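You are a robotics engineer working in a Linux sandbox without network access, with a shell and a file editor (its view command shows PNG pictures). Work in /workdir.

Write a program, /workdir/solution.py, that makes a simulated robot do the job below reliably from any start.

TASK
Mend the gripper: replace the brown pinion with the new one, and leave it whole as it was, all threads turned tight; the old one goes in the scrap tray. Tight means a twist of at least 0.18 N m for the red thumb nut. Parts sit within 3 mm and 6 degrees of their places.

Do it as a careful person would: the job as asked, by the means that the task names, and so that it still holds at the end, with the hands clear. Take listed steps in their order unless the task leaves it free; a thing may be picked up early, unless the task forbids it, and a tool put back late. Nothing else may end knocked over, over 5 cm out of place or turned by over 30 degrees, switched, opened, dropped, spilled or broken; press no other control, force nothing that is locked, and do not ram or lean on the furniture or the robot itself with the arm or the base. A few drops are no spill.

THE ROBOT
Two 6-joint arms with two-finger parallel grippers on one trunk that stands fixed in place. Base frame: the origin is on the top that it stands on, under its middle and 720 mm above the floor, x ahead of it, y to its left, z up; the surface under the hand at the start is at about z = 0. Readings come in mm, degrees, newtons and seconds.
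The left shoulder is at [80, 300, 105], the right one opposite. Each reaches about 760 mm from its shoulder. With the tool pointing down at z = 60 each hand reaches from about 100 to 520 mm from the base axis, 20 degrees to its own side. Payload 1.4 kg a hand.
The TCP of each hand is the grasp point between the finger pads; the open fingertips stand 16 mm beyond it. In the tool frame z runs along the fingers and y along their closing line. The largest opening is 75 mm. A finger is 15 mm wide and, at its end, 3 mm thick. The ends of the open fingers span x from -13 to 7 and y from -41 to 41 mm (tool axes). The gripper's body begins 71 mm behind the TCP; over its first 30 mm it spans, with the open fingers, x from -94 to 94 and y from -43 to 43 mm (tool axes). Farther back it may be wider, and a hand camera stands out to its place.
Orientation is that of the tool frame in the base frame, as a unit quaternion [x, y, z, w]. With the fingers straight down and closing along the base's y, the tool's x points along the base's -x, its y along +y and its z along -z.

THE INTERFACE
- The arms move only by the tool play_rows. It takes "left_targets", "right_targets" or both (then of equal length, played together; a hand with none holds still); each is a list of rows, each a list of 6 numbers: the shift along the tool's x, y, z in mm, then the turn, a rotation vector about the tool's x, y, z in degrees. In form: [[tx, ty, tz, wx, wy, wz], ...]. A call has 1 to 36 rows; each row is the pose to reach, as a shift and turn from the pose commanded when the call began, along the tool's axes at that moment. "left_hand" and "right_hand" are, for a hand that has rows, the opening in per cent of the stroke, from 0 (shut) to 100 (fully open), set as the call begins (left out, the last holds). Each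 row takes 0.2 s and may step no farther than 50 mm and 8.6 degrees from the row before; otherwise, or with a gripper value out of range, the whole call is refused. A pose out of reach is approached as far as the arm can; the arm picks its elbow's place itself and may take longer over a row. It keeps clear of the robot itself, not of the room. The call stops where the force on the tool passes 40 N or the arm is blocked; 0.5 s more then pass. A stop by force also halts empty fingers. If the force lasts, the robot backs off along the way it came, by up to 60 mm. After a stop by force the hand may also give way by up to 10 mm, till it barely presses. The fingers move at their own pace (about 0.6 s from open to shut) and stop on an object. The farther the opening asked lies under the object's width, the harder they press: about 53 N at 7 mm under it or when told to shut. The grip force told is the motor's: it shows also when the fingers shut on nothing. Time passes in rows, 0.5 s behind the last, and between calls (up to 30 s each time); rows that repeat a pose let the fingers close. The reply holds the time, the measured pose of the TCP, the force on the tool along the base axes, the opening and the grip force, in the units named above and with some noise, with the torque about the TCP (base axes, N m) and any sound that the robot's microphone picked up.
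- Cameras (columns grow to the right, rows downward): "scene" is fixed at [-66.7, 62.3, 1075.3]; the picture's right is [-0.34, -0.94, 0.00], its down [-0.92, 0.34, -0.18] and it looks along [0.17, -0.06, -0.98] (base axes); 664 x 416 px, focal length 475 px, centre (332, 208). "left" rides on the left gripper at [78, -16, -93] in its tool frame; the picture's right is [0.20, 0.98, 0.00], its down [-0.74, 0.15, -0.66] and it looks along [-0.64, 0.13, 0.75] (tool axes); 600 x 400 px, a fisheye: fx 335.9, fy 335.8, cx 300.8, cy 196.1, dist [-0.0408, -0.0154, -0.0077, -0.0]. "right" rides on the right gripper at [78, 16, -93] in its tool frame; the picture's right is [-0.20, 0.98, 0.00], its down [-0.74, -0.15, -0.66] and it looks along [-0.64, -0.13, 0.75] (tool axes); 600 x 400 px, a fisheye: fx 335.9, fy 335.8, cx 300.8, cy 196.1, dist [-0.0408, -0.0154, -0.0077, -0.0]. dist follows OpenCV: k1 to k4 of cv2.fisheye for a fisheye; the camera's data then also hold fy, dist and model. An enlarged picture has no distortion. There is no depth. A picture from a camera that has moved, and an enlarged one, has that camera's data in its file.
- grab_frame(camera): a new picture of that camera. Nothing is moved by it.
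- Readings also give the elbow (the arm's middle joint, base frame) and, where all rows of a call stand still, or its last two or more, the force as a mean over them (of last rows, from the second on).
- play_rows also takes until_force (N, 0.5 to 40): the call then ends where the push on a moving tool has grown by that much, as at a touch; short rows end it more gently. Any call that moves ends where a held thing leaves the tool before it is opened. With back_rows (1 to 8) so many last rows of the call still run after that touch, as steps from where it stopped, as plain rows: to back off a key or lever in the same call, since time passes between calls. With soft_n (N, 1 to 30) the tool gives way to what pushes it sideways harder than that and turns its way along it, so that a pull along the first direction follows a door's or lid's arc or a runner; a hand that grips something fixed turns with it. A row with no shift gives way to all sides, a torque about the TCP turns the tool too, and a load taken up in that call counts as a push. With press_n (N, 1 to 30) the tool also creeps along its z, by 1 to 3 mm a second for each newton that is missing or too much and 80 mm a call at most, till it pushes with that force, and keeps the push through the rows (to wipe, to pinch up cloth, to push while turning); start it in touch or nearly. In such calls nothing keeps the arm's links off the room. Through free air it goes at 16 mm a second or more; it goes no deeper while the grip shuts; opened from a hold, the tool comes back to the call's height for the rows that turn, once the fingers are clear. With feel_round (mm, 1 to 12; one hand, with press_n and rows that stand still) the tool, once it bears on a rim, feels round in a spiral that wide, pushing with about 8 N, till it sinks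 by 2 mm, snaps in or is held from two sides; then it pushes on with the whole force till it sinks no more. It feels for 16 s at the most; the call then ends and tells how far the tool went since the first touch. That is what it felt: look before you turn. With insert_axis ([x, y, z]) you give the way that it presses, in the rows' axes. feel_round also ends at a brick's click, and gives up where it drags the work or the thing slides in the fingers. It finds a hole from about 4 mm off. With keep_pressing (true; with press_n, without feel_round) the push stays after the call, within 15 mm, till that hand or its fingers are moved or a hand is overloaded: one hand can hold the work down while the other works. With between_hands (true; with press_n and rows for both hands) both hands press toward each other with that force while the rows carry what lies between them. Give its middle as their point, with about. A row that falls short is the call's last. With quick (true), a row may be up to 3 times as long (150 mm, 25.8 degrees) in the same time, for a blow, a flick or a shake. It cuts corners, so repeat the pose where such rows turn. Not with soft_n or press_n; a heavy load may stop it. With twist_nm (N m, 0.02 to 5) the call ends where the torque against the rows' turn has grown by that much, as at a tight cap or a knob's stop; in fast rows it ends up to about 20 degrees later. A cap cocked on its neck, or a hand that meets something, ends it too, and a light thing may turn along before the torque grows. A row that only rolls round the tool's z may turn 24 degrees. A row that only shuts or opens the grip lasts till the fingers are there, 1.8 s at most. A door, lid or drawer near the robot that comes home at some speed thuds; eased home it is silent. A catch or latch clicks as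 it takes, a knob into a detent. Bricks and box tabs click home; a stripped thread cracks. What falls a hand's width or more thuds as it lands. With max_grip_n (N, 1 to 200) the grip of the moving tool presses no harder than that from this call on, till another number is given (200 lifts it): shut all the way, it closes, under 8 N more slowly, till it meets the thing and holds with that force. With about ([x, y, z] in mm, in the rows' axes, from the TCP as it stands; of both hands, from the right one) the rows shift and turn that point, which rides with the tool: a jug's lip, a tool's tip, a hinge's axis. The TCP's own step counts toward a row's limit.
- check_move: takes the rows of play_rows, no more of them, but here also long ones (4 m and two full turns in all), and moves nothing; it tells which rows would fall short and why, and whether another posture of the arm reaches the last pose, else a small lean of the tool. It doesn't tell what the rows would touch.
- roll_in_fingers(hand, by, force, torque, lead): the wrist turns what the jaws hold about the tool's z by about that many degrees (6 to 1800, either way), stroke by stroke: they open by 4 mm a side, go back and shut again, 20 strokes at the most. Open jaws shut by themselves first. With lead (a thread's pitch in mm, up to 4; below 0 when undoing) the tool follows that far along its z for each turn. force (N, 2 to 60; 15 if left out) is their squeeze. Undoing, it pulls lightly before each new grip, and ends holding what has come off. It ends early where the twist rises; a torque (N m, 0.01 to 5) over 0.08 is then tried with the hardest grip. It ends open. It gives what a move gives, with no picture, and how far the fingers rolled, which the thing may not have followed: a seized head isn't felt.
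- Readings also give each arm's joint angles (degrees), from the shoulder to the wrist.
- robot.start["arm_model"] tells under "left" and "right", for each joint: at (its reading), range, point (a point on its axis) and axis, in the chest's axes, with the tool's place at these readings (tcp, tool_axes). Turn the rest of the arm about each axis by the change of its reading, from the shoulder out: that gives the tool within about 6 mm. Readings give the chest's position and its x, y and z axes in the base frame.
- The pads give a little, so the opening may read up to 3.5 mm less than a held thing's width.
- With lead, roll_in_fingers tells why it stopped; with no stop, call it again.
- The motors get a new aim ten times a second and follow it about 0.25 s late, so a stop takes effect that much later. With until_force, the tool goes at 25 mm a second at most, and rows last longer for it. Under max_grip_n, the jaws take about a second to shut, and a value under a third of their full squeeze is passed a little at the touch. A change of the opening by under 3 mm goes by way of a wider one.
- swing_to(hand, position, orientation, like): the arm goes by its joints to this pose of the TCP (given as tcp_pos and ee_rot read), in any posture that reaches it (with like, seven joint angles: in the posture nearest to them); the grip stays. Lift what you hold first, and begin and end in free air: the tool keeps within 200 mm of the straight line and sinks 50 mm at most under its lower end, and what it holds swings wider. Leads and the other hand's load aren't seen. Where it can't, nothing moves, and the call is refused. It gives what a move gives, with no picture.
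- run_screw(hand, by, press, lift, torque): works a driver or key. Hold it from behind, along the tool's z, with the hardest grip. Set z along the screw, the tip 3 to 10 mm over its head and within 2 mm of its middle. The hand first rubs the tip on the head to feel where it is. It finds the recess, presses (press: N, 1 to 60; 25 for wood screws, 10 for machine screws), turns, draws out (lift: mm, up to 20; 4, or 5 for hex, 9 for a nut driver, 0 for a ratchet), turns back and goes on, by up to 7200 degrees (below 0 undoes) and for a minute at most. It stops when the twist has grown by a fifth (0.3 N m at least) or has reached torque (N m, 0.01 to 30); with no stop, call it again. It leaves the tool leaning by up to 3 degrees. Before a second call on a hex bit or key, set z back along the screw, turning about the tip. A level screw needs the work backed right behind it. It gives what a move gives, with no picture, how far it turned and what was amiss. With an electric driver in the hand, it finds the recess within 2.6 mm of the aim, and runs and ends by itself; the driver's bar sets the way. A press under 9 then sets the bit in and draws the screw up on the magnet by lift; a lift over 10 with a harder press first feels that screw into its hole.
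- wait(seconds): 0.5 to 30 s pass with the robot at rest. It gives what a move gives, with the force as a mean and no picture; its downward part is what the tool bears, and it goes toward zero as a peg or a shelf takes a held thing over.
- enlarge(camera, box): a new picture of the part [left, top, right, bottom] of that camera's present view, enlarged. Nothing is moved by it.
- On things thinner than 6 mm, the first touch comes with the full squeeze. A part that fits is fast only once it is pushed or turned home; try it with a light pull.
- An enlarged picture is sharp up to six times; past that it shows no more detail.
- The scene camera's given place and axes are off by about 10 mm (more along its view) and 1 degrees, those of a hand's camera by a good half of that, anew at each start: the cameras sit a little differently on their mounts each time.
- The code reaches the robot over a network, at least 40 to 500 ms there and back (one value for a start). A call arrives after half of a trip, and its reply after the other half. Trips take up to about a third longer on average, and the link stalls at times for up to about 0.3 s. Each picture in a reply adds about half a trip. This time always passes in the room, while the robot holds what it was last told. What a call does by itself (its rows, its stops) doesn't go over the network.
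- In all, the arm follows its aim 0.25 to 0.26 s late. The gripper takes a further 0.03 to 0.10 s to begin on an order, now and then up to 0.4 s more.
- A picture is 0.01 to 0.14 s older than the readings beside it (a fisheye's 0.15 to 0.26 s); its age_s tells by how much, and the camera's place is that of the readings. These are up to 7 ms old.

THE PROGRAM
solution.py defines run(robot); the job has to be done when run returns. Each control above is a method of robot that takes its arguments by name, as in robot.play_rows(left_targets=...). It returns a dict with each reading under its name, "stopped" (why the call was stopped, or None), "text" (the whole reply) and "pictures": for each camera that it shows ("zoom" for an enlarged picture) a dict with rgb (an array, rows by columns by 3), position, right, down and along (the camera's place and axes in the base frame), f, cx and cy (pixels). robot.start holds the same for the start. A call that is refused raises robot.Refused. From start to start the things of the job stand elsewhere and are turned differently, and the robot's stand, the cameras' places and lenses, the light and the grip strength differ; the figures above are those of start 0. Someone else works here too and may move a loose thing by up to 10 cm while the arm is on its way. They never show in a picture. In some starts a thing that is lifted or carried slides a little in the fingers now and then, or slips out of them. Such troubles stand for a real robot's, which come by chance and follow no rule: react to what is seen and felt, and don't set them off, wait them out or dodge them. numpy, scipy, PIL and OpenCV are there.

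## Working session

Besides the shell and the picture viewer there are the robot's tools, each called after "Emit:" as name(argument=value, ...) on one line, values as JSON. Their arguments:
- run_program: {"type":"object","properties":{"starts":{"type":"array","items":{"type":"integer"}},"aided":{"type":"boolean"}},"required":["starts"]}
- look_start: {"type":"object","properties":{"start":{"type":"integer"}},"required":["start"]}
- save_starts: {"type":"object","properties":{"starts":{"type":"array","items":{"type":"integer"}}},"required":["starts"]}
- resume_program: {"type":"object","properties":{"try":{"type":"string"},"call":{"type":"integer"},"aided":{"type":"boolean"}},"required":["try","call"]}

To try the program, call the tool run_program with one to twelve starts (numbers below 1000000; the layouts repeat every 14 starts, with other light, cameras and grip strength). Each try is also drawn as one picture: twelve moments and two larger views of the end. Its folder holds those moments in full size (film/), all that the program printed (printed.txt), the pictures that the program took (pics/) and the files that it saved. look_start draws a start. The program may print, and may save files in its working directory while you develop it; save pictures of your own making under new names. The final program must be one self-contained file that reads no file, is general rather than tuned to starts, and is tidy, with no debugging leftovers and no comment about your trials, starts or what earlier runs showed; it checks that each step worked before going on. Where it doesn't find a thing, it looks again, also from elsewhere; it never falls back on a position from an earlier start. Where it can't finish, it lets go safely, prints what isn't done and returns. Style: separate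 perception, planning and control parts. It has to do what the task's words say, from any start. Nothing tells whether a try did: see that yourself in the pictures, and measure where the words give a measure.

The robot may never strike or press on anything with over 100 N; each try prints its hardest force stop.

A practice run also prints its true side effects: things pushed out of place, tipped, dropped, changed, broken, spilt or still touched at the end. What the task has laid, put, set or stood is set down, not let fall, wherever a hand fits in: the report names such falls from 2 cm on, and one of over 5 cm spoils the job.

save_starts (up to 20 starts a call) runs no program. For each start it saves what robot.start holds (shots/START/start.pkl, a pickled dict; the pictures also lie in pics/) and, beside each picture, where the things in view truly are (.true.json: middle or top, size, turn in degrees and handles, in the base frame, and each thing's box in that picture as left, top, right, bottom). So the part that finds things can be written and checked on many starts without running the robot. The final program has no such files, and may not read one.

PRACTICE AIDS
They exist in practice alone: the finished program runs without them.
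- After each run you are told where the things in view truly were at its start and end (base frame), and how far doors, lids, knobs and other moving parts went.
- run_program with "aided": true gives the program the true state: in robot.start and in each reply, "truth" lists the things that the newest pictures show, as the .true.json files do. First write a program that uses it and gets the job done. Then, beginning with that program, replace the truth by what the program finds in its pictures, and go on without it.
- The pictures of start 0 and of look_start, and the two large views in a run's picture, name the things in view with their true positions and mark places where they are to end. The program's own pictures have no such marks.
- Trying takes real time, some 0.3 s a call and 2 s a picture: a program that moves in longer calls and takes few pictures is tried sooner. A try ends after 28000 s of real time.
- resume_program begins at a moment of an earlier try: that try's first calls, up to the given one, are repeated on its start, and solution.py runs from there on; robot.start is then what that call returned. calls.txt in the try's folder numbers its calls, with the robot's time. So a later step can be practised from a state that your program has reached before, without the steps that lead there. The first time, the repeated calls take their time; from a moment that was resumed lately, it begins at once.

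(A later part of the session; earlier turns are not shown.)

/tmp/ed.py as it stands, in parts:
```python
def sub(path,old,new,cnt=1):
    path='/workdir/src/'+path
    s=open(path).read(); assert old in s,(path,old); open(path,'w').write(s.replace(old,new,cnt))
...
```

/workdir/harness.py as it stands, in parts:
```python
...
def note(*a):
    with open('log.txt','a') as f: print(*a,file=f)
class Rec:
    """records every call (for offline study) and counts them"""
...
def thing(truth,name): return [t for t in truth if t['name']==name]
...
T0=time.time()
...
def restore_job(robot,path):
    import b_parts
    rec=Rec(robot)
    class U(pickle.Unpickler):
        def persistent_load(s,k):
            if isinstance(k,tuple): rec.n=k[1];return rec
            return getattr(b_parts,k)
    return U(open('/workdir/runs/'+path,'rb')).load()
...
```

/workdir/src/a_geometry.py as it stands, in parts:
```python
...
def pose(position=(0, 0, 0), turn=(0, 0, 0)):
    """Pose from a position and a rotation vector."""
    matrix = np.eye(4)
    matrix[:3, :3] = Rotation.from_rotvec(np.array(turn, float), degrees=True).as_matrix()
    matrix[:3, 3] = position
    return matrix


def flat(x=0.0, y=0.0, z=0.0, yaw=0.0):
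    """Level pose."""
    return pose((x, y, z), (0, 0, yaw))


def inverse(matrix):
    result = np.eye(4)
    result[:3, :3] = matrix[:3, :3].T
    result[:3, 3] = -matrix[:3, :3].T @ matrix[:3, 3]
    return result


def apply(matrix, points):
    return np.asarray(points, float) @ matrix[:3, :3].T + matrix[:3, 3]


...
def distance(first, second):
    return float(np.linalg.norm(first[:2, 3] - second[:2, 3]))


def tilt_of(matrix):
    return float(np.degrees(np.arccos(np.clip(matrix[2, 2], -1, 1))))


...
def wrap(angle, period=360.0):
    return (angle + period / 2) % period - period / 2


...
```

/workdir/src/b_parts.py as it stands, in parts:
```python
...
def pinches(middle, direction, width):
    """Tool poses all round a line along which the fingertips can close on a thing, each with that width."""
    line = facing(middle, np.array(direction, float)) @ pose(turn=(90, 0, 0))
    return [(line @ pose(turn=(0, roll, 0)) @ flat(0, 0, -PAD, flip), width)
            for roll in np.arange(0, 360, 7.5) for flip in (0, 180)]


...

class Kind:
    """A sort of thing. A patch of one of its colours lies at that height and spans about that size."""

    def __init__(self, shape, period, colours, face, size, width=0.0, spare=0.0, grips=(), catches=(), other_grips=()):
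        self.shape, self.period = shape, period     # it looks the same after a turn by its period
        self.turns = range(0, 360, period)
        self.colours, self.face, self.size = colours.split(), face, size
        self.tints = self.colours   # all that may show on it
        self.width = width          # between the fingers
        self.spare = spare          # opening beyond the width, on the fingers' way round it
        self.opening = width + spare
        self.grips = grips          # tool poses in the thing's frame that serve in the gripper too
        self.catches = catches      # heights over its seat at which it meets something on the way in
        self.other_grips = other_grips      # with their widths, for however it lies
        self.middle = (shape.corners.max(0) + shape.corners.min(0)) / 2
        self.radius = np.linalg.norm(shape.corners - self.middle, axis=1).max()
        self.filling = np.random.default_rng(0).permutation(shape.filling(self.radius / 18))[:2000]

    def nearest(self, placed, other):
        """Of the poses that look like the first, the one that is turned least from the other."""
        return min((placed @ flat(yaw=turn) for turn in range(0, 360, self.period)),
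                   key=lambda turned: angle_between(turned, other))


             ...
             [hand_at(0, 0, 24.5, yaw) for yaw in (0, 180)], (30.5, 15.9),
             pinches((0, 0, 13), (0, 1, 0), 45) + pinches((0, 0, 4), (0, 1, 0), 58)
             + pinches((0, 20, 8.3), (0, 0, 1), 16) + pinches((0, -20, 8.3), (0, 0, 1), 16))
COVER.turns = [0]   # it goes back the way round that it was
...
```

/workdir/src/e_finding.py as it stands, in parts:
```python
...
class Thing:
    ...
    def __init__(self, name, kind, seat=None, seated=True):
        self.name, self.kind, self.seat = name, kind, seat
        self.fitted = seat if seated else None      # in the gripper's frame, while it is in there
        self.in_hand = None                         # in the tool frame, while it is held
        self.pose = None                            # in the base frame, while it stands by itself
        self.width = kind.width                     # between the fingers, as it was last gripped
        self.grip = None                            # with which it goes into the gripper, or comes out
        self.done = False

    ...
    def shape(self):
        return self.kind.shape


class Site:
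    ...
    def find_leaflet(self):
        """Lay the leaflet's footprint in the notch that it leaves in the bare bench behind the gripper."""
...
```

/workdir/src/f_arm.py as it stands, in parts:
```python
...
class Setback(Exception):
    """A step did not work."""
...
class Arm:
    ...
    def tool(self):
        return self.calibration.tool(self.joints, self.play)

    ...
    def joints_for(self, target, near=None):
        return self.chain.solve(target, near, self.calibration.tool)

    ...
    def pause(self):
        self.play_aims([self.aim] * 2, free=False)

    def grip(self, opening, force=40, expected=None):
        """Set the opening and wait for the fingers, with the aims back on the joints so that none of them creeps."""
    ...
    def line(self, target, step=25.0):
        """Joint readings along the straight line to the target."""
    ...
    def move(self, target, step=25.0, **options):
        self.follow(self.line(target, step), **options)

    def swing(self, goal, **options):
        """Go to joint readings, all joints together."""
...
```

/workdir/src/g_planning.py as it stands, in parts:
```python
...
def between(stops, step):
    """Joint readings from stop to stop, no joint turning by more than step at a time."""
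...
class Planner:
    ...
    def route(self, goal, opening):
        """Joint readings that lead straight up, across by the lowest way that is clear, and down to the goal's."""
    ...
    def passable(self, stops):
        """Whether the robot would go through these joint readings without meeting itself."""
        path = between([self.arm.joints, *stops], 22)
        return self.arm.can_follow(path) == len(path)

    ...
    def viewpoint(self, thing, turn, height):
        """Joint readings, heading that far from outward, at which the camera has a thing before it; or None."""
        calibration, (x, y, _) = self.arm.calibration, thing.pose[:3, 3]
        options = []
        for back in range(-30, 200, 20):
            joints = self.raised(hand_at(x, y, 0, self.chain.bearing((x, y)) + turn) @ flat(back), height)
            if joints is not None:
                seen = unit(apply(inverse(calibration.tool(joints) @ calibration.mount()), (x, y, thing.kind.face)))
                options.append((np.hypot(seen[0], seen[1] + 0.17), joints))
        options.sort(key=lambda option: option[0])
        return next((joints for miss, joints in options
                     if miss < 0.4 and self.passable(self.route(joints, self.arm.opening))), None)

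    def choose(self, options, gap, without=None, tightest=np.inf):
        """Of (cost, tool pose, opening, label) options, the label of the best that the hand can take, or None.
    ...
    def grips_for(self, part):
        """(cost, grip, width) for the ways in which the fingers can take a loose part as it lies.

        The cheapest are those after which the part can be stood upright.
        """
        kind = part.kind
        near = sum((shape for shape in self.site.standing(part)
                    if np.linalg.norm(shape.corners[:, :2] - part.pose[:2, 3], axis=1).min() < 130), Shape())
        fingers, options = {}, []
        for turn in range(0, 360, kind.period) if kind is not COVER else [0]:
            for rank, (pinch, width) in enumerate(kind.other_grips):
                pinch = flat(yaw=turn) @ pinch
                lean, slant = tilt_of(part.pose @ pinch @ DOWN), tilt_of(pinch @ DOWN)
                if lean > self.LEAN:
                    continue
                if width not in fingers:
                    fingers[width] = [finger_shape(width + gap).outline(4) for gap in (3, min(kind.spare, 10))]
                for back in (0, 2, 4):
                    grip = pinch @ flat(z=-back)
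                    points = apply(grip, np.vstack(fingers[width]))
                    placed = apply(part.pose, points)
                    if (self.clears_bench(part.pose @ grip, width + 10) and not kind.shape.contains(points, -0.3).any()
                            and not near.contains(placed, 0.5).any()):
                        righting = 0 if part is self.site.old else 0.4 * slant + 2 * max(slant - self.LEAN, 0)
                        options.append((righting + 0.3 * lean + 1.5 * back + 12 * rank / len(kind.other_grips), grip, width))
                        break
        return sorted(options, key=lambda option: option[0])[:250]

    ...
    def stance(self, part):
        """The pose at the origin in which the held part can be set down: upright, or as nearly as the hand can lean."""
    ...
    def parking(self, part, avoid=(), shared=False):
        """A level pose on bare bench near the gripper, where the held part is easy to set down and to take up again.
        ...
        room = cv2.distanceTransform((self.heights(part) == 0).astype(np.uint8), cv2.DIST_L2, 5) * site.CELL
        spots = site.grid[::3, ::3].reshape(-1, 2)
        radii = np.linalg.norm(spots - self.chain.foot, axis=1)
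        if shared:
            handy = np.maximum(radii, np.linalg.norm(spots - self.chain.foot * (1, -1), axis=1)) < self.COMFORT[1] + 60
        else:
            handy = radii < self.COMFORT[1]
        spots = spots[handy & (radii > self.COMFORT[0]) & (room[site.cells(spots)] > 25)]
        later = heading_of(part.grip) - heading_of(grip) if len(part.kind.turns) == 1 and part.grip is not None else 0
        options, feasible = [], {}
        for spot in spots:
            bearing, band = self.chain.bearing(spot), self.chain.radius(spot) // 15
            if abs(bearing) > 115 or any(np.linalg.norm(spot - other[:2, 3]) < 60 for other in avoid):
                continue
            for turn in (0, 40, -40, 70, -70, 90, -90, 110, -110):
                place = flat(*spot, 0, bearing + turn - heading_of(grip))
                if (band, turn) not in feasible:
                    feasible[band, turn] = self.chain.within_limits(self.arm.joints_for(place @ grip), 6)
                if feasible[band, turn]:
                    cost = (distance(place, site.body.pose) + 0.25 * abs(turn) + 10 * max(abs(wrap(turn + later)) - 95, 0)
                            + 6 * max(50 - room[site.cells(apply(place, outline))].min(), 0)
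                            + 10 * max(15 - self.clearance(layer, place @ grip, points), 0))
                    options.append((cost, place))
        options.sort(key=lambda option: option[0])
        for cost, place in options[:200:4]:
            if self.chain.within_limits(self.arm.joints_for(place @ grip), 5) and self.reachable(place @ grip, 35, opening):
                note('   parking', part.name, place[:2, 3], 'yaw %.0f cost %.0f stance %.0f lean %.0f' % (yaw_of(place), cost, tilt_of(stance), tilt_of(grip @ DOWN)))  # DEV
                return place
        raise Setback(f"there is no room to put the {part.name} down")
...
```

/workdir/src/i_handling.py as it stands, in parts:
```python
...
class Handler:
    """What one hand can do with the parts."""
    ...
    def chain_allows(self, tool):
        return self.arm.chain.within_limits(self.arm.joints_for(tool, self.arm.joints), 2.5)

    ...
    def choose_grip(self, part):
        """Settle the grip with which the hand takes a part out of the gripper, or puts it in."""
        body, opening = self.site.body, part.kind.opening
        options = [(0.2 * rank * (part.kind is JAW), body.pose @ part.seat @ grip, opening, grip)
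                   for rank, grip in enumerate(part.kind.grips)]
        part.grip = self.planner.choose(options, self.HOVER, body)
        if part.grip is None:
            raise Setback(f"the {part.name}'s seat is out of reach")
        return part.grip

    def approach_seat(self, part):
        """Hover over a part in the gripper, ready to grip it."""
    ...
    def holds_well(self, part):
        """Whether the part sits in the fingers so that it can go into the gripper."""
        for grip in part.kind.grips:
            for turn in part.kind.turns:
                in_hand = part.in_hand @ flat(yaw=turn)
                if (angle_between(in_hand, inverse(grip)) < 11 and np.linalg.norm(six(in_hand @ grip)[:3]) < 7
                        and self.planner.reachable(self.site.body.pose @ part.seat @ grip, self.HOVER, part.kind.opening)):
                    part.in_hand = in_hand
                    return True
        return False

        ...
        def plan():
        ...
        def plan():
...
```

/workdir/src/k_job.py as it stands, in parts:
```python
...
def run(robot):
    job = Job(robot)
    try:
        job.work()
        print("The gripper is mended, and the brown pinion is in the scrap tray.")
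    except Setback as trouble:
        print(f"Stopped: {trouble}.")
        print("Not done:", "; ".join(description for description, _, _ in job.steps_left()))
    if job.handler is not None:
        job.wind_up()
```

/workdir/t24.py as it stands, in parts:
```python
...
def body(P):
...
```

```bash
cd /workdir && cat > /tmp/e7.py <<'EOF'
import sys; sys.path.insert(0,'/tmp')
from ed import *
sub('g_planning.py',"for turn in range(0, 360, kind.period) if kind is not COVER else [0]:","for turn in kind.turns:")
sub('g_planning.py'," if len(part.kind.turns) == 1 and part.grip is not None else 0"," if len(part.kind.turns) == 1 else 0")
sub('g_planning.py',"calibration, (x, y, _) = self","calibration, (x, y, z) = self")
sub('g_planning.py',"(x, y, thing.kind.face)","(x, y, z + thing.kind.face)")
sub('e_finding.py',"        self.grip = None                            # with","        self.grip = next(iter(kind.grips), None)    # with")
f='i_handling.py'
sub(f,'''        part.grip = self.planner.choose(options, self.HOVER, body)
        if part.grip is None:
            raise Setback(f"the {part.name}'s seat is out of reach")
        return part.grip
''','''        grip = self.planner.choose(options, self.HOVER, body)
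        if grip is None:
            raise Setback(f"the {part.name}'s seat is out of reach")
        part.grip = grip
        return grip
''')
sub(f,"        for grip in part.kind.grips:\n            for turn","        for grip in (part.grip, *part.kind.grips):\n            for turn")
EOF
python /tmp/e7.py; cat >> harness.py <<'EOF'
def start_number(): return int(os.getcwd().rsplit('start',1)[1])
def inject(plan):
    """practice only: open the fingers on the way. plan: {(part name, 'out'|'in'): (share of the way, lift, turn about tool x, about tool y)}"""
    import k_job as K
    plain=K.Handler.travel
    def travel(self,goal,opening=None):
        part,arm=self.site.held,self.arm
        key=(part.name,'in' if self.site.old.done else 'out') if part else None
        if key not in plan or goal is None: return plain(self,goal,opening)
        share,lift,rx,ry=plan.pop(key)
        stops=self.planner.route(goal,arm.opening)
        if len(stops)>2: arm.swing(stops.pop(0))
        path=K.between([arm.joints,stops[0]],1);arm.swing(path[min(int(share*len(path)),len(path)-1)])
        for k in (1,-1,.6,-.6,0):
            t=K.pose((0,0,lift))@arm.tool@K.pose(turn=(k*rx,k*ry,0))
            if self.chain_allows(t) and self.planner.passable([arm.joints_for(t,arm.joints)]): arm.move(t);break
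        note('   DROP',key,(share,lift,k*rx,k*ry),arm.tool[:3,3])
        arm.grip(min(arm.opening+22,75));arm.pause()
        raise K.Setback('practice drop')
    K.Handler.travel=travel
LIMIT=[1700,3600]
_cp=checkpoint
def checkpoint(job,label):
    _cp(job,label)
    if job.robot.n>LIMIT[0] or time.time()-T0>LIMIT[1]:
        import k_job;raise k_job.Setback('practice limit')
EOF
cat > drops.py <<'EOF'
N,C,J,O,P='thumb nut','cover','jaw','brown pinion','new pinion'
PLANS=[
 {(N,'out'):(.9,0,0,30),(J,'out'):(.9,5,0,35),(P,'in'):(1,0,0,0)},
 {(C,'out'):(.3,0,0,0),(O,'out'):(.15,0,0,20),(N,'in'):(.5,0,25,0)},
 {(J,'out'):(.8,10,30,0),(C,'in'):(.9,0,0,0),(N,'in'):(1,0,0,0)},
 {(N,'out'):(.1,0,0,0),(J,'in'):(1,0,0,0),(C,'in'):(.5,0,0,15)},
 {(C,'out'):(.05,0,0,0),(J,'out'):(.2,0,0,0),(P,'in'):(.5,10,35,0)},
 {(N,'out'):(.6,10,0,-20),(O,'out'):(.6,0,30,0),(J,'in'):(.3,10,0,-30)},
 {(J,'out'):(.6,20,20,20),(P,'in'):(.9,0,0,20),(N,'in'):(.2,20,0,40)},
 {(C,'out'):(.7,10,20,0),(J,'in'):(.5,15,-35,0),(N,'in'):(.85,0,0,10)},
]
EOF
cat > solution.py <<'EOF'
import sys; sys.path.insert(0,'/workdir')
from harness import *
import k_job,drops
def run(robot):
    s=start_number()
    if s<36: inject(dict(drops.PLANS[s-28]))
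    k_job.run(Rec(robot))
EOF
cat > t31.py <<'EOF'
"offline: grips and parking for tumbled parts"
from harness import *
from k_job import *
R=type('R',(),{'start':{},'Refused':Exception})()
job=restore_job(R,'025_start27/st365.pkl');s=job.site;s.find_leaflet();h=job.main
for p in s.parts: p.width=p.kind.width;p.grip=p.kind.grips[0]
Planner.reachable=lambda *a:True
def lay(part,turn):
    P=pose((150,120,0))@flat(yaw=40)@pose(turn=turn);P[2,3]=-apply(P,part.shape.corners)[:,2].min();return P
for part,turns in ((s.nuts[0],[(0,0,0),(76,0,0),(0,76,0),(0,-76,0),(180,0,0)]),(s.jaws[0],[(0,0,0),(90,0,0),(-110,0,0),(0,-90,0),(0,115,0),(150,0,0)]),(s.cover,[(0,0,0),(37,0,0),(0,25,0)]),(s.new,[(0,0,0),(40,0,0),(88,0,0)])):
    keep=part.pose
    for turn in turns:
        part.pose=lay(part,turn);t0=time.time();G=h.planner.grips_for(part);t1=time.time()
        c=h.planner.choose([(c,part.pose@g,w+10,(g,w)) for c,g,w in G],35,part);t2=time.time()
        if c is None: print(part.name,turn,len(G),'none');continue
        g,w=c;lean=tilt_of(part.pose@g@DOWN);part.in_hand=inverse(g);part.pose=None;part.width=w;st=h.planner.stance(part)
        try: pl=h.planner.parking(part)[:2,3]
        except Setback as e: pl=e
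        print(part.name,turn,len(G),'lean %.0f slant %.0f w%.0f'%(lean,tilt_of(g@DOWN),w),apply(g,(0,0,PAD)),'stance %.0f'%tilt_of(st),pl,'%.1f %.1f %.1fs'%(t1-t0,t2-t1,time.time()-t2));part.in_hand=None
    part.pose=keep
EOF
python t31.py; rm -f log.txt
```

```text
thumb nut (0, 0, 0) 250 lean 0 slant 0 w24 [ 0.   0.  26.5] stance 0 [245. 320.] 0.4 0.3 0.3s
thumb nut (76, 0, 0) 188 lean 34 slant 45 w24 [ 0.   0.  26.5] stance 0 [245. 320.] 0.2 0.3 0.3s
thumb nut (0, 76, 0) 188 lean 24 slant 52 w24 [ 0.   0.  26.5] stance 3 [170. 440.] 0.2 0.3 0.3s
thumb nut (0, -76, 0) 188 lean 21 slant 60 w24 [-0.   0.  26.5] stance 12 [170. 440.] 0.2 0.2 0.3s
thumb nut (180, 0, 0) 250 lean 38 slant 142 w24 [ 1.72 -1.72 23.33] stance 99 [170. 455.] 0.4 0.3 0.3s
jaw (0, 0, 0) 88 lean 0 slant 0 w14 [-34.    1.5  37.4] stance 0 [335. 275.] 0.1 0.1 0.3s
jaw (90, 0, 0) 50 lean 30 slant 60 w55 [-12.2  21.   10. ] stance 18 [140. 470.] 0.1 0.1 0.3s
jaw (-110, 0, 0) 53 lean 27 slant 82 w9 [-35.    1.5  21. ] stance 33 [155. 455.] 0.1 0.1 0.3s
jaw (0, -90, 0) 61 lean 15 slant 75 w14 [-12.   20.6  11. ] stance 27 [125. 470.] 0.1 0.1 0.3s
jaw (0, 115, 0) 38 lean 32 slant 83 w14 [-35.    1.5  24. ] stance 33 [350. 200.] 0.1 0.1 0.3s
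jaw (150, 0, 0) 52 lean 23 slant 128 w55 [-12.2  21.   10. ] stance 78 [155. 455.] 0.1 0.1 0.3s
cover (0, 0, 0) 37 lean 0 slant 0 w45 [ 0.  0. 13.] stance 0 [125. 485.] 0.0 0.1 0.3s
cover (37, 0, 0) 10 none
cover (0, 25, 0) 42 lean 25 slant 0 w45 [ 0.  0. 13.] stance 0 [185. 500.] 0.0 0.1 0.3s
new pinion (0, 0, 0) 236 lean 0 slant 0 w34 [0.   0.   4.85] stance 0 [110. 125.] 0.2 0.3 0.3s
new pinion (40, 0, 0) 138 lean 33 slant 8 w34 [0.   0.   4.85] stance 3 [110. 125.] 0.1 0.2 0.4s
new pinion (88, 0, 0) 84 lean 38 slant 52 w34 [0.41 1.53 6.07] stance 12 [ 95. 125.] 0.1 0.2 0.3s
```

```bash
cd /workdir && cat > /tmp/e8.py <<'EOF'
import sys; sys.path.insert(0,'/tmp')
from ed import *
f='b_parts.py'
sub(f,'''class Kind:''','''def pinches_aslant(half, height, angles):
    """The same across the long edges of a plate that may be tilted."""
    lines = [(np.sign(angle), pose(turn=(angle, 0, 0))[:3, 1]) for angle in angles]
    spans = [(side, line, 2 * (half * line[1] + height * abs(line[2]))) for side, line in lines]
    return [pinch for side, line, width in spans
            for pinch in pinches((0, side * half, height) - side * line * width / 2, line, width)]


class Kind:''')
sub(f,"pinches((0, 0, 4), (0, 1, 0), 58)\n","pinches_aslant(29, 4, (0.1, 15, -15, 30, -30))\n")
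f='g_planning.py'
sub(f,"""                continue
            for turn in (0, 40""","""                continue
            way = np.linspace(site.body.pose[:2, 3], spot, 12)[3:]     # best not carried over other things
            crossing = sum(max(part.kind.radius + other.kind.radius - np.linalg.norm(way - other.pose[:2, 3], axis=1).min(), 0)
                           for other in (site.tray, *site.parts) if other.pose is not None)
            for turn in (0, 40""")
sub(f,"cost = (distance(place, site.body.pose) + 0.25 * abs(turn) + 10 * max(abs(wrap(turn + later)) - 95, 0)\n","cost = (distance(place, site.body.pose) + 2 * crossing + 0.25 * abs(turn)\n                            + 10 * max(abs(wrap(turn + later)) - 95, 0)\n")
sub('k_job.py','''    except Setback as trouble:
        print(f"Stopped''','''    except Exception as trouble:
        import traceback; note(traceback.format_exc())  # DEV
        print(f"Stopped''')
EOF
python /tmp/e8.py; python t31.py | grep cover; rm -f log.txt; cp -r src /tmp/src_026
```

```text
cover (0, 0, 0) 37 lean 0 slant 0 w45 [ 0.  0. 13.] stance 0 [ 80. 500.] 0.1 0.1 0.4s
cover (37, 0, 0) 20 lean 7 slant 30 w54 [-0.   -3.52 -6.09] stance 30 [ 95. 485.] 0.0 0.0 0.3s
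cover (0, 25, 0) 116 lean 25 slant 0 w45 [ 0.  0. 13.] stance 0 [ 80. 500.] 0.1 0.2 0.4s
```

```bash
cd /workdir && cat solution.py && cat drops.py && wc -l src/*.py && ls runs | tail -15
```

```text
import sys; sys.path.insert(0,'/workdir')
from harness import *
import k_job,drops
def run(robot):
    s=start_number()
    if s<36: inject(dict(drops.PLANS[s-28]))
    k_job.run(Rec(robot))
N,C,J,O,P='thumb nut','cover','jaw','brown pinion','new pinion'
PLANS=[
 {(N,'out'):(.9,0,0,30),(J,'out'):(.9,5,0,35),(P,'in'):(1,0,0,0)},
 {(C,'out'):(.3,0,0,0),(O,'out'):(.15,0,0,20),(N,'in'):(.5,0,25,0)},
 {(J,'out'):(.8,10,30,0),(C,'in'):(.9,0,0,0),(N,'in'):(1,0,0,0)},
 {(N,'out'):(.1,0,0,0),(J,'in'):(1,0,0,0),(C,'in'):(.5,0,0,15)},
 {(C,'out'):(.05,0,0,0),(J,'out'):(.2,0,0,0),(P,'in'):(.5,10,35,0)},
 {(N,'out'):(.6,10,0,-20),(O,'out'):(.6,0,30,0),(J,'in'):(.3,10,0,-30)},
 {(J,'out'):(.6,20,20,20),(P,'in'):(.9,0,0,20),(N,'in'):(.2,20,0,40)},
 {(C,'out'):(.7,10,20,0),(J,'in'):(.5,15,-35,0),(N,'in'):(.85,0,0,10)},
]
   242 src/a_geometry.py
   204 src/b_parts.py
   233 src/c_view.py
   169 src/d_kinematics.py
   333 src/e_finding.py
   241 src/f_arm.py
   247 src/g_planning.py
   182 src/h_looking.py
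   434 src/i_handling.py
   220 src/j_screwing.py
   215 src/k_job.py
  2720 total
024_start23
024_start25
024_start26
025_start14
025_start17
025_start18
025_start19
025_start20
025_start21
025_start22
025_start23
025_start24
025_start25
025_start27
025_start40
```

```bash
cd /workdir && cat src/a_geometry.py src/b_parts.py
```

```text
"""Mend the rack-and-pinion gripper: swap its brown pinion for the new one.

Lengths are in mm and angles in degrees; poses are 4x4 matrices.
"""
import copy
import functools
import re

import cv2
import numpy as np
from scipy.spatial import ConvexHull
from scipy.spatial.transform import Rotation


# =============================================================================
# Geometry
# =============================================================================

def pose(position=(0, 0, 0), turn=(0, 0, 0)):
    """Pose from a position and a rotation vector."""
    matrix = np.eye(4)
    matrix[:3, :3] = Rotation.from_rotvec(np.array(turn, float), degrees=True).as_matrix()
    matrix[:3, 3] = position
    return matrix


def flat(x=0.0, y=0.0, z=0.0, yaw=0.0):
    """Level pose."""
    return pose((x, y, z), (0, 0, yaw))


def inverse(matrix):
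    result = np.eye(4)
    result[:3, :3] = matrix[:3, :3].T
    result[:3, 3] = -matrix[:3, :3].T @ matrix[:3, 3]
    return result


def apply(matrix, points):
    return np.asarray(points, float) @ matrix[:3, :3].T + matrix[:3, 3]


def six(matrix):
    """Position and rotation vector of a pose, as six numbers."""
    return np.r_[matrix[:3, 3], Rotation.from_matrix(matrix[:3, :3]).as_rotvec(degrees=True)]


def unsix(numbers):
    return pose(numbers[:3], numbers[3:])


def yaw_of(matrix):
    return float(np.degrees(np.arctan2(matrix[1, 0], matrix[0, 0])))


def levelled(matrix):
    """The same place and turn, standing on the bench."""
    return flat(matrix[0, 3], matrix[1, 3], 0, yaw_of(matrix))


def distance(first, second):
    return float(np.linalg.norm(first[:2, 3] - second[:2, 3]))


def tilt_of(matrix):
    return float(np.degrees(np.arccos(np.clip(matrix[2, 2], -1, 1))))


def angle_between(first, second):
    return float(np.linalg.norm(six(inverse(first) @ second)[3:]))


def wrap(angle, period=360.0):
    return (angle + period / 2) % period - period / 2


def unit(vectors):
    return vectors / np.maximum(np.linalg.norm(vectors, axis=-1, keepdims=True), 1e-9)


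def facing(position, direction):
    """A pose whose z points in a direction."""
    x = unit(np.cross(direction, np.eye(3)[np.argmin(np.abs(direction))]))
    matrix = pose(position)
    matrix[:3, :3] = np.c_[x, np.cross(unit(direction), x), unit(direction)]
    return matrix


DOWN = np.diag([-1.0, 1.0, -1.0, 1.0])


def hand_at(x, y, z, yaw, lean=0.0):
    """The tool pointing down. Its camera looks toward yaw, and lean swings the fingers that way."""
    return flat(x, y, z, yaw) @ pose(turn=(0, -lean, 0)) @ DOWN


def heading_of(tool):
    return yaw_of(tool @ DOWN)


def rectangle(x0, x1, y0, y1):
    return np.array([[x0, y0], [x1, y0], [x1, y1], [x0, y1]], float)


def circle(radius, x=0.0, y=0.0, count=24):
    angles = np.arange(count) * 2 * np.pi / count
    return np.c_[x + radius * np.cos(angles), y + radius * np.sin(angles)]


def rounded(half_x, half_y, radius):
    points = []
    for quarter, (sx, sy) in enumerate(((1, 1), (-1, 1), (-1, -1), (1, -1))):
        angles = np.radians(quarter * 90 + np.linspace(0, 90, 6))
        points.append(np.c_[sx * (half_x - radius) + radius * np.cos(angles),
                            sy * (half_y - radius) + radius * np.sin(angles)])
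    return np.vstack(points)


def at_height(outline, z):
    return np.c_[outline, np.full(len(outline), float(z))]


class Shape:
    """The edges of a part, to be found in pictures, and convex solids that hide what is behind."""

    def __init__(self):
        self.edges = np.zeros((0, 4, 3))    # both ends, then the normals of the two faces
        self.sharp = np.zeros(0, bool)      # an edge that isn't sharp shows only as a silhouette
        self.solids = []
        self.corners = np.zeros((0, 3))

    def add_edges(self, start, end, first, second, sharp=True):
        edges = np.stack(np.broadcast_arrays(start, end, first, second), axis=1)
        self.edges = np.concatenate([self.edges, edges])
        self.sharp = np.r_[self.sharp, np.broadcast_to(sharp, len(edges))]

    def add_solid(self, points):
        self.solids.append(np.unique(ConvexHull(points).equations.round(6), axis=0))
        self.corners = np.vstack([self.corners, points])

    def add_loft(self, lower, upper, rims="lu", sides=True, solid=True):
        """The body between two rings, which run anticlockwise as seen from beyond the upper one."""
        lower, upper = np.asarray(lower, float), np.asarray(upper, float)
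        next_lower, next_upper = np.roll(lower, -1, 0), np.roll(upper, -1, 0)
        walls = unit(np.cross(next_upper - lower, upper - next_lower))
        axis = unit(np.cross(upper - upper.mean(0), next_upper - upper.mean(0)).sum(0))
        axis = axis * np.sign(axis @ (upper.mean(0) - lower.mean(0)))
        if "l" in rims:
            self.add_edges(lower, next_lower, walls, -axis)
        if "u" in rims:
            self.add_edges(upper, next_upper, walls, axis)
        if sides:
            before = np.roll(walls, 1, 0)
            self.add_edges(lower, upper, walls, before, (walls * before).sum(1) < 0.6)
        if solid:
            self.add_solid(np.vstack([lower, upper]))

    def add_prism(self, outline, z0, z1, **options):
        self.add_loft(at_height(outline, z0), at_height(outline, z1), **options)

    def add_box(self, x0, x1, y0, y1, z0, z1, **options):
        self.add_prism(rectangle(min(x0, x1), max(x0, x1), min(y0, y1), max(y0, y1)), z0, z1, **options)

    def add_block(self, x0, x1, y0, y1, z0, z1):
        """A box that hides things and has no edges of its own."""
        self.add_box(x0, x1, y0, y1, z0, z1, rims="", sides=False)

    def add_rim(self, outline, z):
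        """The rim of a hole in a face that looks up."""
        ring = at_height(outline, z)
        up = np.array([0.0, 0.0, 1.0])
        self.add_edges(ring, np.roll(ring, -1, 0), up, up)

    def placed(self, matrix):
        turn = matrix[:3, :3]
        result = Shape()
        result.edges = self.edges @ turn.T
        result.edges[:, :2] += matrix[:3, 3]
        result.sharp = self.sharp
        back = inverse(matrix)
        result.solids = [planes @ back for planes in self.solids]
        result.corners = apply(matrix, self.corners)
        return result

    def __add__(self, other):
        result = Shape()
        result.edges = np.concatenate([self.edges, other.edges])
        result.sharp = np.r_[self.sharp, other.sharp]
        result.solids = self.solids + other.solids
        result.corners = np.vstack([self.corners, other.corners])
        return result

    def outline(self, spacing=15.0):
        """Points all along the edges."""
        counts = np.ceil(np.linalg.norm(self.edges[:, 1] - self.edges[:, 0], axis=1) / spacing).astype(int)
        shares = np.concatenate([np.arange(count) / count for count in counts])
        return self.points(np.repeat(np.arange(len(counts)), counts), shares)[0]

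    def filling(self, spacing):
        """Points all through the solids."""
        marks = [np.arange(low + spacing / 2, high, spacing) for low, high in zip(self.corners.min(0), self.corners.max(0))]
        points = np.stack(np.meshgrid(*marks), -1).reshape(-1, 3)
        return points[self.contains(points)]

    def _planes(self):
        """The faces of all solids, and the number of each solid's first one."""
        return np.vstack(self.solids), np.cumsum([0] + [len(solid) for solid in self.solids[:-1]])

    def contains(self, points, grow=0.0):
        """Which points lie in the solids."""
        if not self.solids:
            return np.zeros(len(points), bool)
        planes, first = self._planes()
        return (np.maximum.reduceat(points @ planes[:, :3].T + planes[:, 3], first, axis=1) < grow).any(1)

    def samples(self, eye, spacing):
        """Edge numbers and places along them, for the edges that may show from the eye."""
        start, end, first, second = self.edges.transpose(1, 0, 2)
        sight = unit(eye - (start + end) / 2)
        facing_a, facing_b = (first * sight).sum(1) > 0, (second * sight).sum(1) > 0
        shown = np.flatnonzero(np.where(self.sharp, facing_a | facing_b, facing_a != facing_b))
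        lengths = np.linalg.norm(np.cross(end - start, sight), axis=1)[shown] / spacing
        marks = np.r_[0, np.cumsum(lengths)]
        spots = np.arange(0.5, marks[-1])
        index = np.searchsorted(marks, spots) - 1
        return shown[index], (spots - marks[index]) / lengths[index]

    def points(self, index, share):
        start, end = self.edges[index, 0], self.edges[index, 1]
        return start + (end - start) * share[:, None], unit(end - start)

    def hides(self, eye, points, grow=-0.15):
        """Which points lie behind or inside the solids, as seen from the eye."""
        if not self.solids or not len(points):
            return np.zeros(len(points), bool)
        planes, first = self._planes()
        slope = (points - eye) @ planes[:, :3].T
        slope[np.abs(slope) < 1e-9] = 1e-9
        crossing = (grow - planes[:, :3] @ eye - planes[:, 3]) / slope
        enter = np.maximum.reduceat(np.where(slope < 0, crossing, 0.0), first, axis=1)
        leave = np.minimum.reduceat(np.where(slope > 0, crossing, 1.0), first, axis=1)
        return (enter < leave).any(1)
from a_geometry import *  # DEV


# =============================================================================
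# The parts. The gripper's frame has its origin on the bench under the pinion, x toward a stud.
# =============================================================================

FLOOR = 28.0
SHAFT_TOP = 38.0
RIM = 44.95
STUD_X = 58.0
STUD_TOP = 61.0
PINION_HEIGHT = 9.7
JAW_HEIGHT = 47.85
COVER_FOOT = 45.0
COVER_TOP = 53.0
NUT_HEIGHT = 31.8
PAD = 11.0      # along the tool's z, the middle of the fingertips' hold
TRAY_FLOOR = 4.0


@functools.lru_cache(maxsize=64)
def finger_shape(opening):
    """The robot's two fingers, in the tool frame."""
    shape = Shape()
    sections = (((-5.95, 0.13, 14.4), (5.6, 0.13, 14.4), (5.6, 2.9, 14.4), (-5.95, 2.2, 14.4)),
                ((-22.5, 0.36, -5), (5.7, 1.49, -12.6), (5.7, 7.66, -12.6), (-22.5, 4, -5)),
                ((-50.8, 2.39, -36), (5.9, 2.96, -42), (5.9, 19.8, -42), (-50.8, 8, -36)))
    for side in (1, -1):
        rings = [((np.array(ring) + (0, opening / 2, 0)) * (1, side, 1))[::side] for ring in sections]
        shape.add_loft(rings[1], rings[0], rims="u")
        shape.add_loft(rings[2], rings[1], rims="")
    shape.sharp[:] = False
    return shape


def hand_shape(opening):
    """The fingers with the carriage behind them."""
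    carriage = Shape()
    carriage.add_block(-60, 6, -62, 62, -100, -50)
    return finger_shape(opening) + carriage


def hand_points(opening):
    """Points on the underside of the hand, its camera and the wrist, in the tool frame."""
    rail = [(x, y, -71) for x in (-94, -60, -25, 10) for y in (-85, -50, -17, 17, 50, 85)]
    camera = [(x, y, -75) for x in (60, 95) for y in (-30, 0, 30)]
    wrist = [at_height(circle(65, -44, count=8), z) for z in (-170, -240)]
    return np.vstack([finger_shape(opening).corners, rail, camera, *wrist])


def nut_shape():
    shape = Shape()
    angles = np.arange(48) * 2 * np.pi / 48
    radius = 12.18 + 0.76 * np.cos(8 * angles)
    shape.add_prism(np.c_[radius * np.cos(angles), radius * np.sin(angles)], 21.25, NUT_HEIGHT, solid=False)
    shape.add_prism(circle(11.9, count=12), 21.25, NUT_HEIGHT, rims="", sides=False)
    shape.add_rim(circle(3.32), NUT_HEIGHT)
    shape.add_prism(circle(7.41), 0, 21.25, rims="l")
    return shape


def cover_shape():
    shape = Shape()
    shape.add_prism(rounded(69.08, 29.03, 5.2), 0.4, 7.6, solid=False)
    shape.add_rim(rectangle(-41.27, 41.27, -10.41, 10.41), 7.6)
    for side in (1, -1):
        shape.add_block(-66, 66, side * 10.41, side * 29.03, 0.4, 7.6)
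        shape.add_block(side * 41.27, side * 69.08, -26, 26, 0.4, 7.6)
        shape.add_box(-37.86, 37.86, side * 17.89, side * 21.98, 7.6, 16.23, rims="u")
        shape.add_rim(circle(3.7, side * STUD_X, count=16), 7.6)
    return shape


def body_shape():
    shape = Shape()
    shape.add_box(-70.1, 70.1, -32.05, 32.05, 22.9, RIM, solid=False)
    shape.add_block(-70, 70, -31.5, 31.5, 23.4, FLOOR)
    shape.add_prism(rounded(48, 27.8, 4), 2, 22.9, rims="l")
    shape.add_rim(rectangle(-42, 42, -29.8, 29.8), RIM)
    shape.add_rim(rectangle(-40.4, 40.4, -28.4, 28.4), 42.9)
    for side in (1, -1):
        end_wall = ((40.4, FLOOR), (40.4, 42.9), (42, RIM), (70.1, RIM), (70.1, FLOOR))
        side_wall = ((28.4, FLOOR), (28.4, 42.9), (29.8, RIM), (32.05, RIM), (32.05, FLOOR))
        shape.add_solid(np.array([(side * x, y, z) for x, z in end_wall for y in (-32.05, 32.05)]))
        shape.add_solid(np.array([(x, side * y, z) for y, z in side_wall for x in (-45, 45)]))
        shape.add_box(side * 33.6, side * 40.3, -12.25, 12.25, FLOOR, 35.3, rims="u")
        shape.add_prism(circle(3.05, side * STUD_X, count=16), RIM, STUD_TOP - 1, rims="")
        shape.add_prism(circle(2.0, side * STUD_X, count=16), STUD_TOP - 1, STUD_TOP, rims="u", sides=False)
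    foot, shoulder, tip = (at_height(rectangle(-half, half, -half, half), z)
                           for half, z in ((4, FLOOR), (4, 35.5), (3.06, SHAFT_TOP)))
    shape.add_loft(foot, shoulder, rims="l")
    shape.add_loft(shoulder, tip)
    return shape


def pinion_shape():
    shape = Shape()
    tooth = np.array([(11.8, -1.89), (15, -1.67), (17.38, -0.64), (17.38, 0.64), (15, 1.67), (11.8, 1.89)])
    teeth = [apply(flat(yaw=30 * i), at_height(tooth, 0))[:, :2] for i in range(12)]
    for outline in teeth + [circle(11.8, count=12)]:
        shape.add_prism(outline, 0, PINION_HEIGHT, rims="", sides=False)
    shape.add_prism(np.vstack(teeth), 0, PINION_HEIGHT, solid=False)
    shape.add_rim(rectangle(-4.32, 4.32, -4.32, 4.32), PINION_HEIGHT)
    return shape


def jaw_shape():
    """A jaw, with the pinion's axis as its origin when it stands fully open."""
    shape = Shape()
    shape.add_box(-39.75, 15.3, 13.22, 28.1, 10.3, 16.25)
    shape.add_box(-39.75, 15.3, 18, 28.1, 0, 10.3, rims="l")
    shape.add_block(-39.75, -30.1, 8, 14, 10.5, 16.25)
    foot, knee, top = (at_height(rectangle(x, -30.13, -6.03, 9.08), z)
                       for x, z in ((-39.75, 10.5), (-39.75, 24.4), (-34.8, JAW_HEIGHT)))
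    shape.add_loft(foot, knee, rims="l")
    shape.add_loft(knee, top, rims="u")
    pad = np.array([(-30.13, y, z) for y, z in rectangle(-5.05, 8.14, 27.8, 47.55)])
    shape.add_edges(pad, np.roll(pad, -1, 0), (1.0, 0, 0), (1.0, 0, 0))
    return shape


def tray_shape():
    shape = Shape()
    shape.add_prism(rounded(65, 45, 11), 0, 28, solid=False)
    for side in (1, -1):
        shape.add_block(-55, 55, side * 42, side * 45, 0, 28)
        shape.add_block(side * 62, side * 65, -35, 35, 0, 28)
    return shape


def leaflet_shape():
    """The stand that shows how the gripper is built: x points back from the middle of its front edge."""
    shape = Shape()
    shape.add_solid(np.array([(x, y, z) for x, z in ((0, 0), (135, 265), (193, 0)) for y in (-210, 210)]))
    return shape


def pinches(middle, direction, width):
    """Tool poses all round a line along which the fingertips can close on a thing, each with that width."""
    line = facing(middle, np.array(direction, float)) @ pose(turn=(90, 0, 0))
    return [(line @ pose(turn=(0, roll, 0)) @ flat(0, 0, -PAD, flip), width)
            for roll in np.arange(0, 360, 7.5) for flip in (0, 180)]


def pinches_round(height, angles, width):
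    """The same across something round."""
    return [pinch for angle in angles for pinch in pinches((0, 0, height), flat(yaw=angle)[:3, 0], width)]


def pinches_aslant(half, height, angles):
    """The same across the long edges of a plate that may be tilted."""
    lines = [(np.sign(angle), pose(turn=(angle, 0, 0))[:3, 1]) for angle in angles]
    spans = [(side, line, 2 * (half * line[1] + height * abs(line[2]))) for side, line in lines]
    return [pinch for side, line, width in spans
            for pinch in pinches((0, side * half, height) - side * line * width / 2, line, width)]


class Kind:
    """A sort of thing. A patch of one of its colours lies at that height and spans about that size."""

    def __init__(self, shape, period, colours, face, size, width=0.0, spare=0.0, grips=(), catches=(), other_grips=()):
        self.shape, self.period = shape, period     # it looks the same after a turn by its period
        self.turns = range(0, 360, period)
        self.colours, self.face, self.size = colours.split(), face, size
        self.tints = self.colours   # all that may show on it
        self.width = width          # between the fingers
        self.spare = spare          # opening beyond the width, on the fingers' way round it
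        self.opening = width + spare
        self.grips = grips          # tool poses in the thing's frame that serve in the gripper too
        self.catches = catches      # heights over its seat at which it meets something on the way in
        self.other_grips = other_grips      # with their widths, for however it lies
        self.middle = (shape.corners.max(0) + shape.corners.min(0)) / 2
        self.radius = np.linalg.norm(shape.corners - self.middle, axis=1).max()
        self.filling = np.random.default_rng(0).permutation(shape.filling(self.radius / 18))[:2000]

    def nearest(self, placed, other):
        """Of the poses that look like the first, the one that is turned least from the other."""
        return min((placed @ flat(yaw=turn) for turn in range(0, 360, self.period)),
                   key=lambda turned: angle_between(turned, other))


LEAFLET = leaflet_shape()
BODY = Kind(body_shape(), 180, "grey dark", 40, (144, 72))
TRAY = Kind(tray_shape(), 180, "red", 22, (132, 92))
NUT = Kind(nut_shape(), 45, "red", 28, (27, 25), 24, 18,
           [hand_at(0, 0, 36, yaw) for yaw in range(0, 360, 15)], (2.0,),
           pinches_round(26.5, range(0, 45, 15), 24))
NUT.tints = ["red", "yellow", "brown"]
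COVER = Kind(cover_shape(), 180, "grey white", 8, (140, 62), 45, 9,
             [hand_at(0, 0, 24.5, yaw) for yaw in (0, 180)], (30.5, 15.9),
             pinches((0, 0, 13), (0, 1, 0), 45) + pinches_aslant(29, 4, (0.1, 15, -15, 30, -30))
             + pinches((0, 20, 8.3), (0, 0, 1), 16) + pinches((0, -20, 8.3), (0, 0, 1), 16))
COVER.turns = [0]   # it goes back the way round that it was
JAW = Kind(jaw_shape(), 360, "yellow", 20, (60, 40), 14.5, 13.5,
           [hand_at(-34, 1.5, 48.4, yaw) for yaw in (180, 0)], (16.7, 9.6),
           pinches((-34, 1.5, 37.4), (0, 1, 0), 14.5) + pinches((-35, 1.5, 24), (0, 1, 0), 14.5)
           + pinches((-12, 20.6, 11), (0, 1, 0), 14.5) + pinches((-12, 22, 8.1), (0, 0, 1), 16)
           + pinches((-12.2, 21, 10), (1, 0, 0), 55) + pinches((-35, 1.5, 21), (1, 0, 0), 9))
NEW_PINION, OLD_PINION = (Kind(pinion_shape(), 90, colour, 8, (36, 34), 34, 9,
                               [hand_at(0, 0, 16.8, yaw) for yaw in (75, 105, 255, 285)], (9.8,),
                               pinches_round(PINION_HEIGHT / 2, (15, 45, 75), 34))
                          for colour in ("white", "brown"))
NEW_PINION.tints = ["white", "grey"]
```

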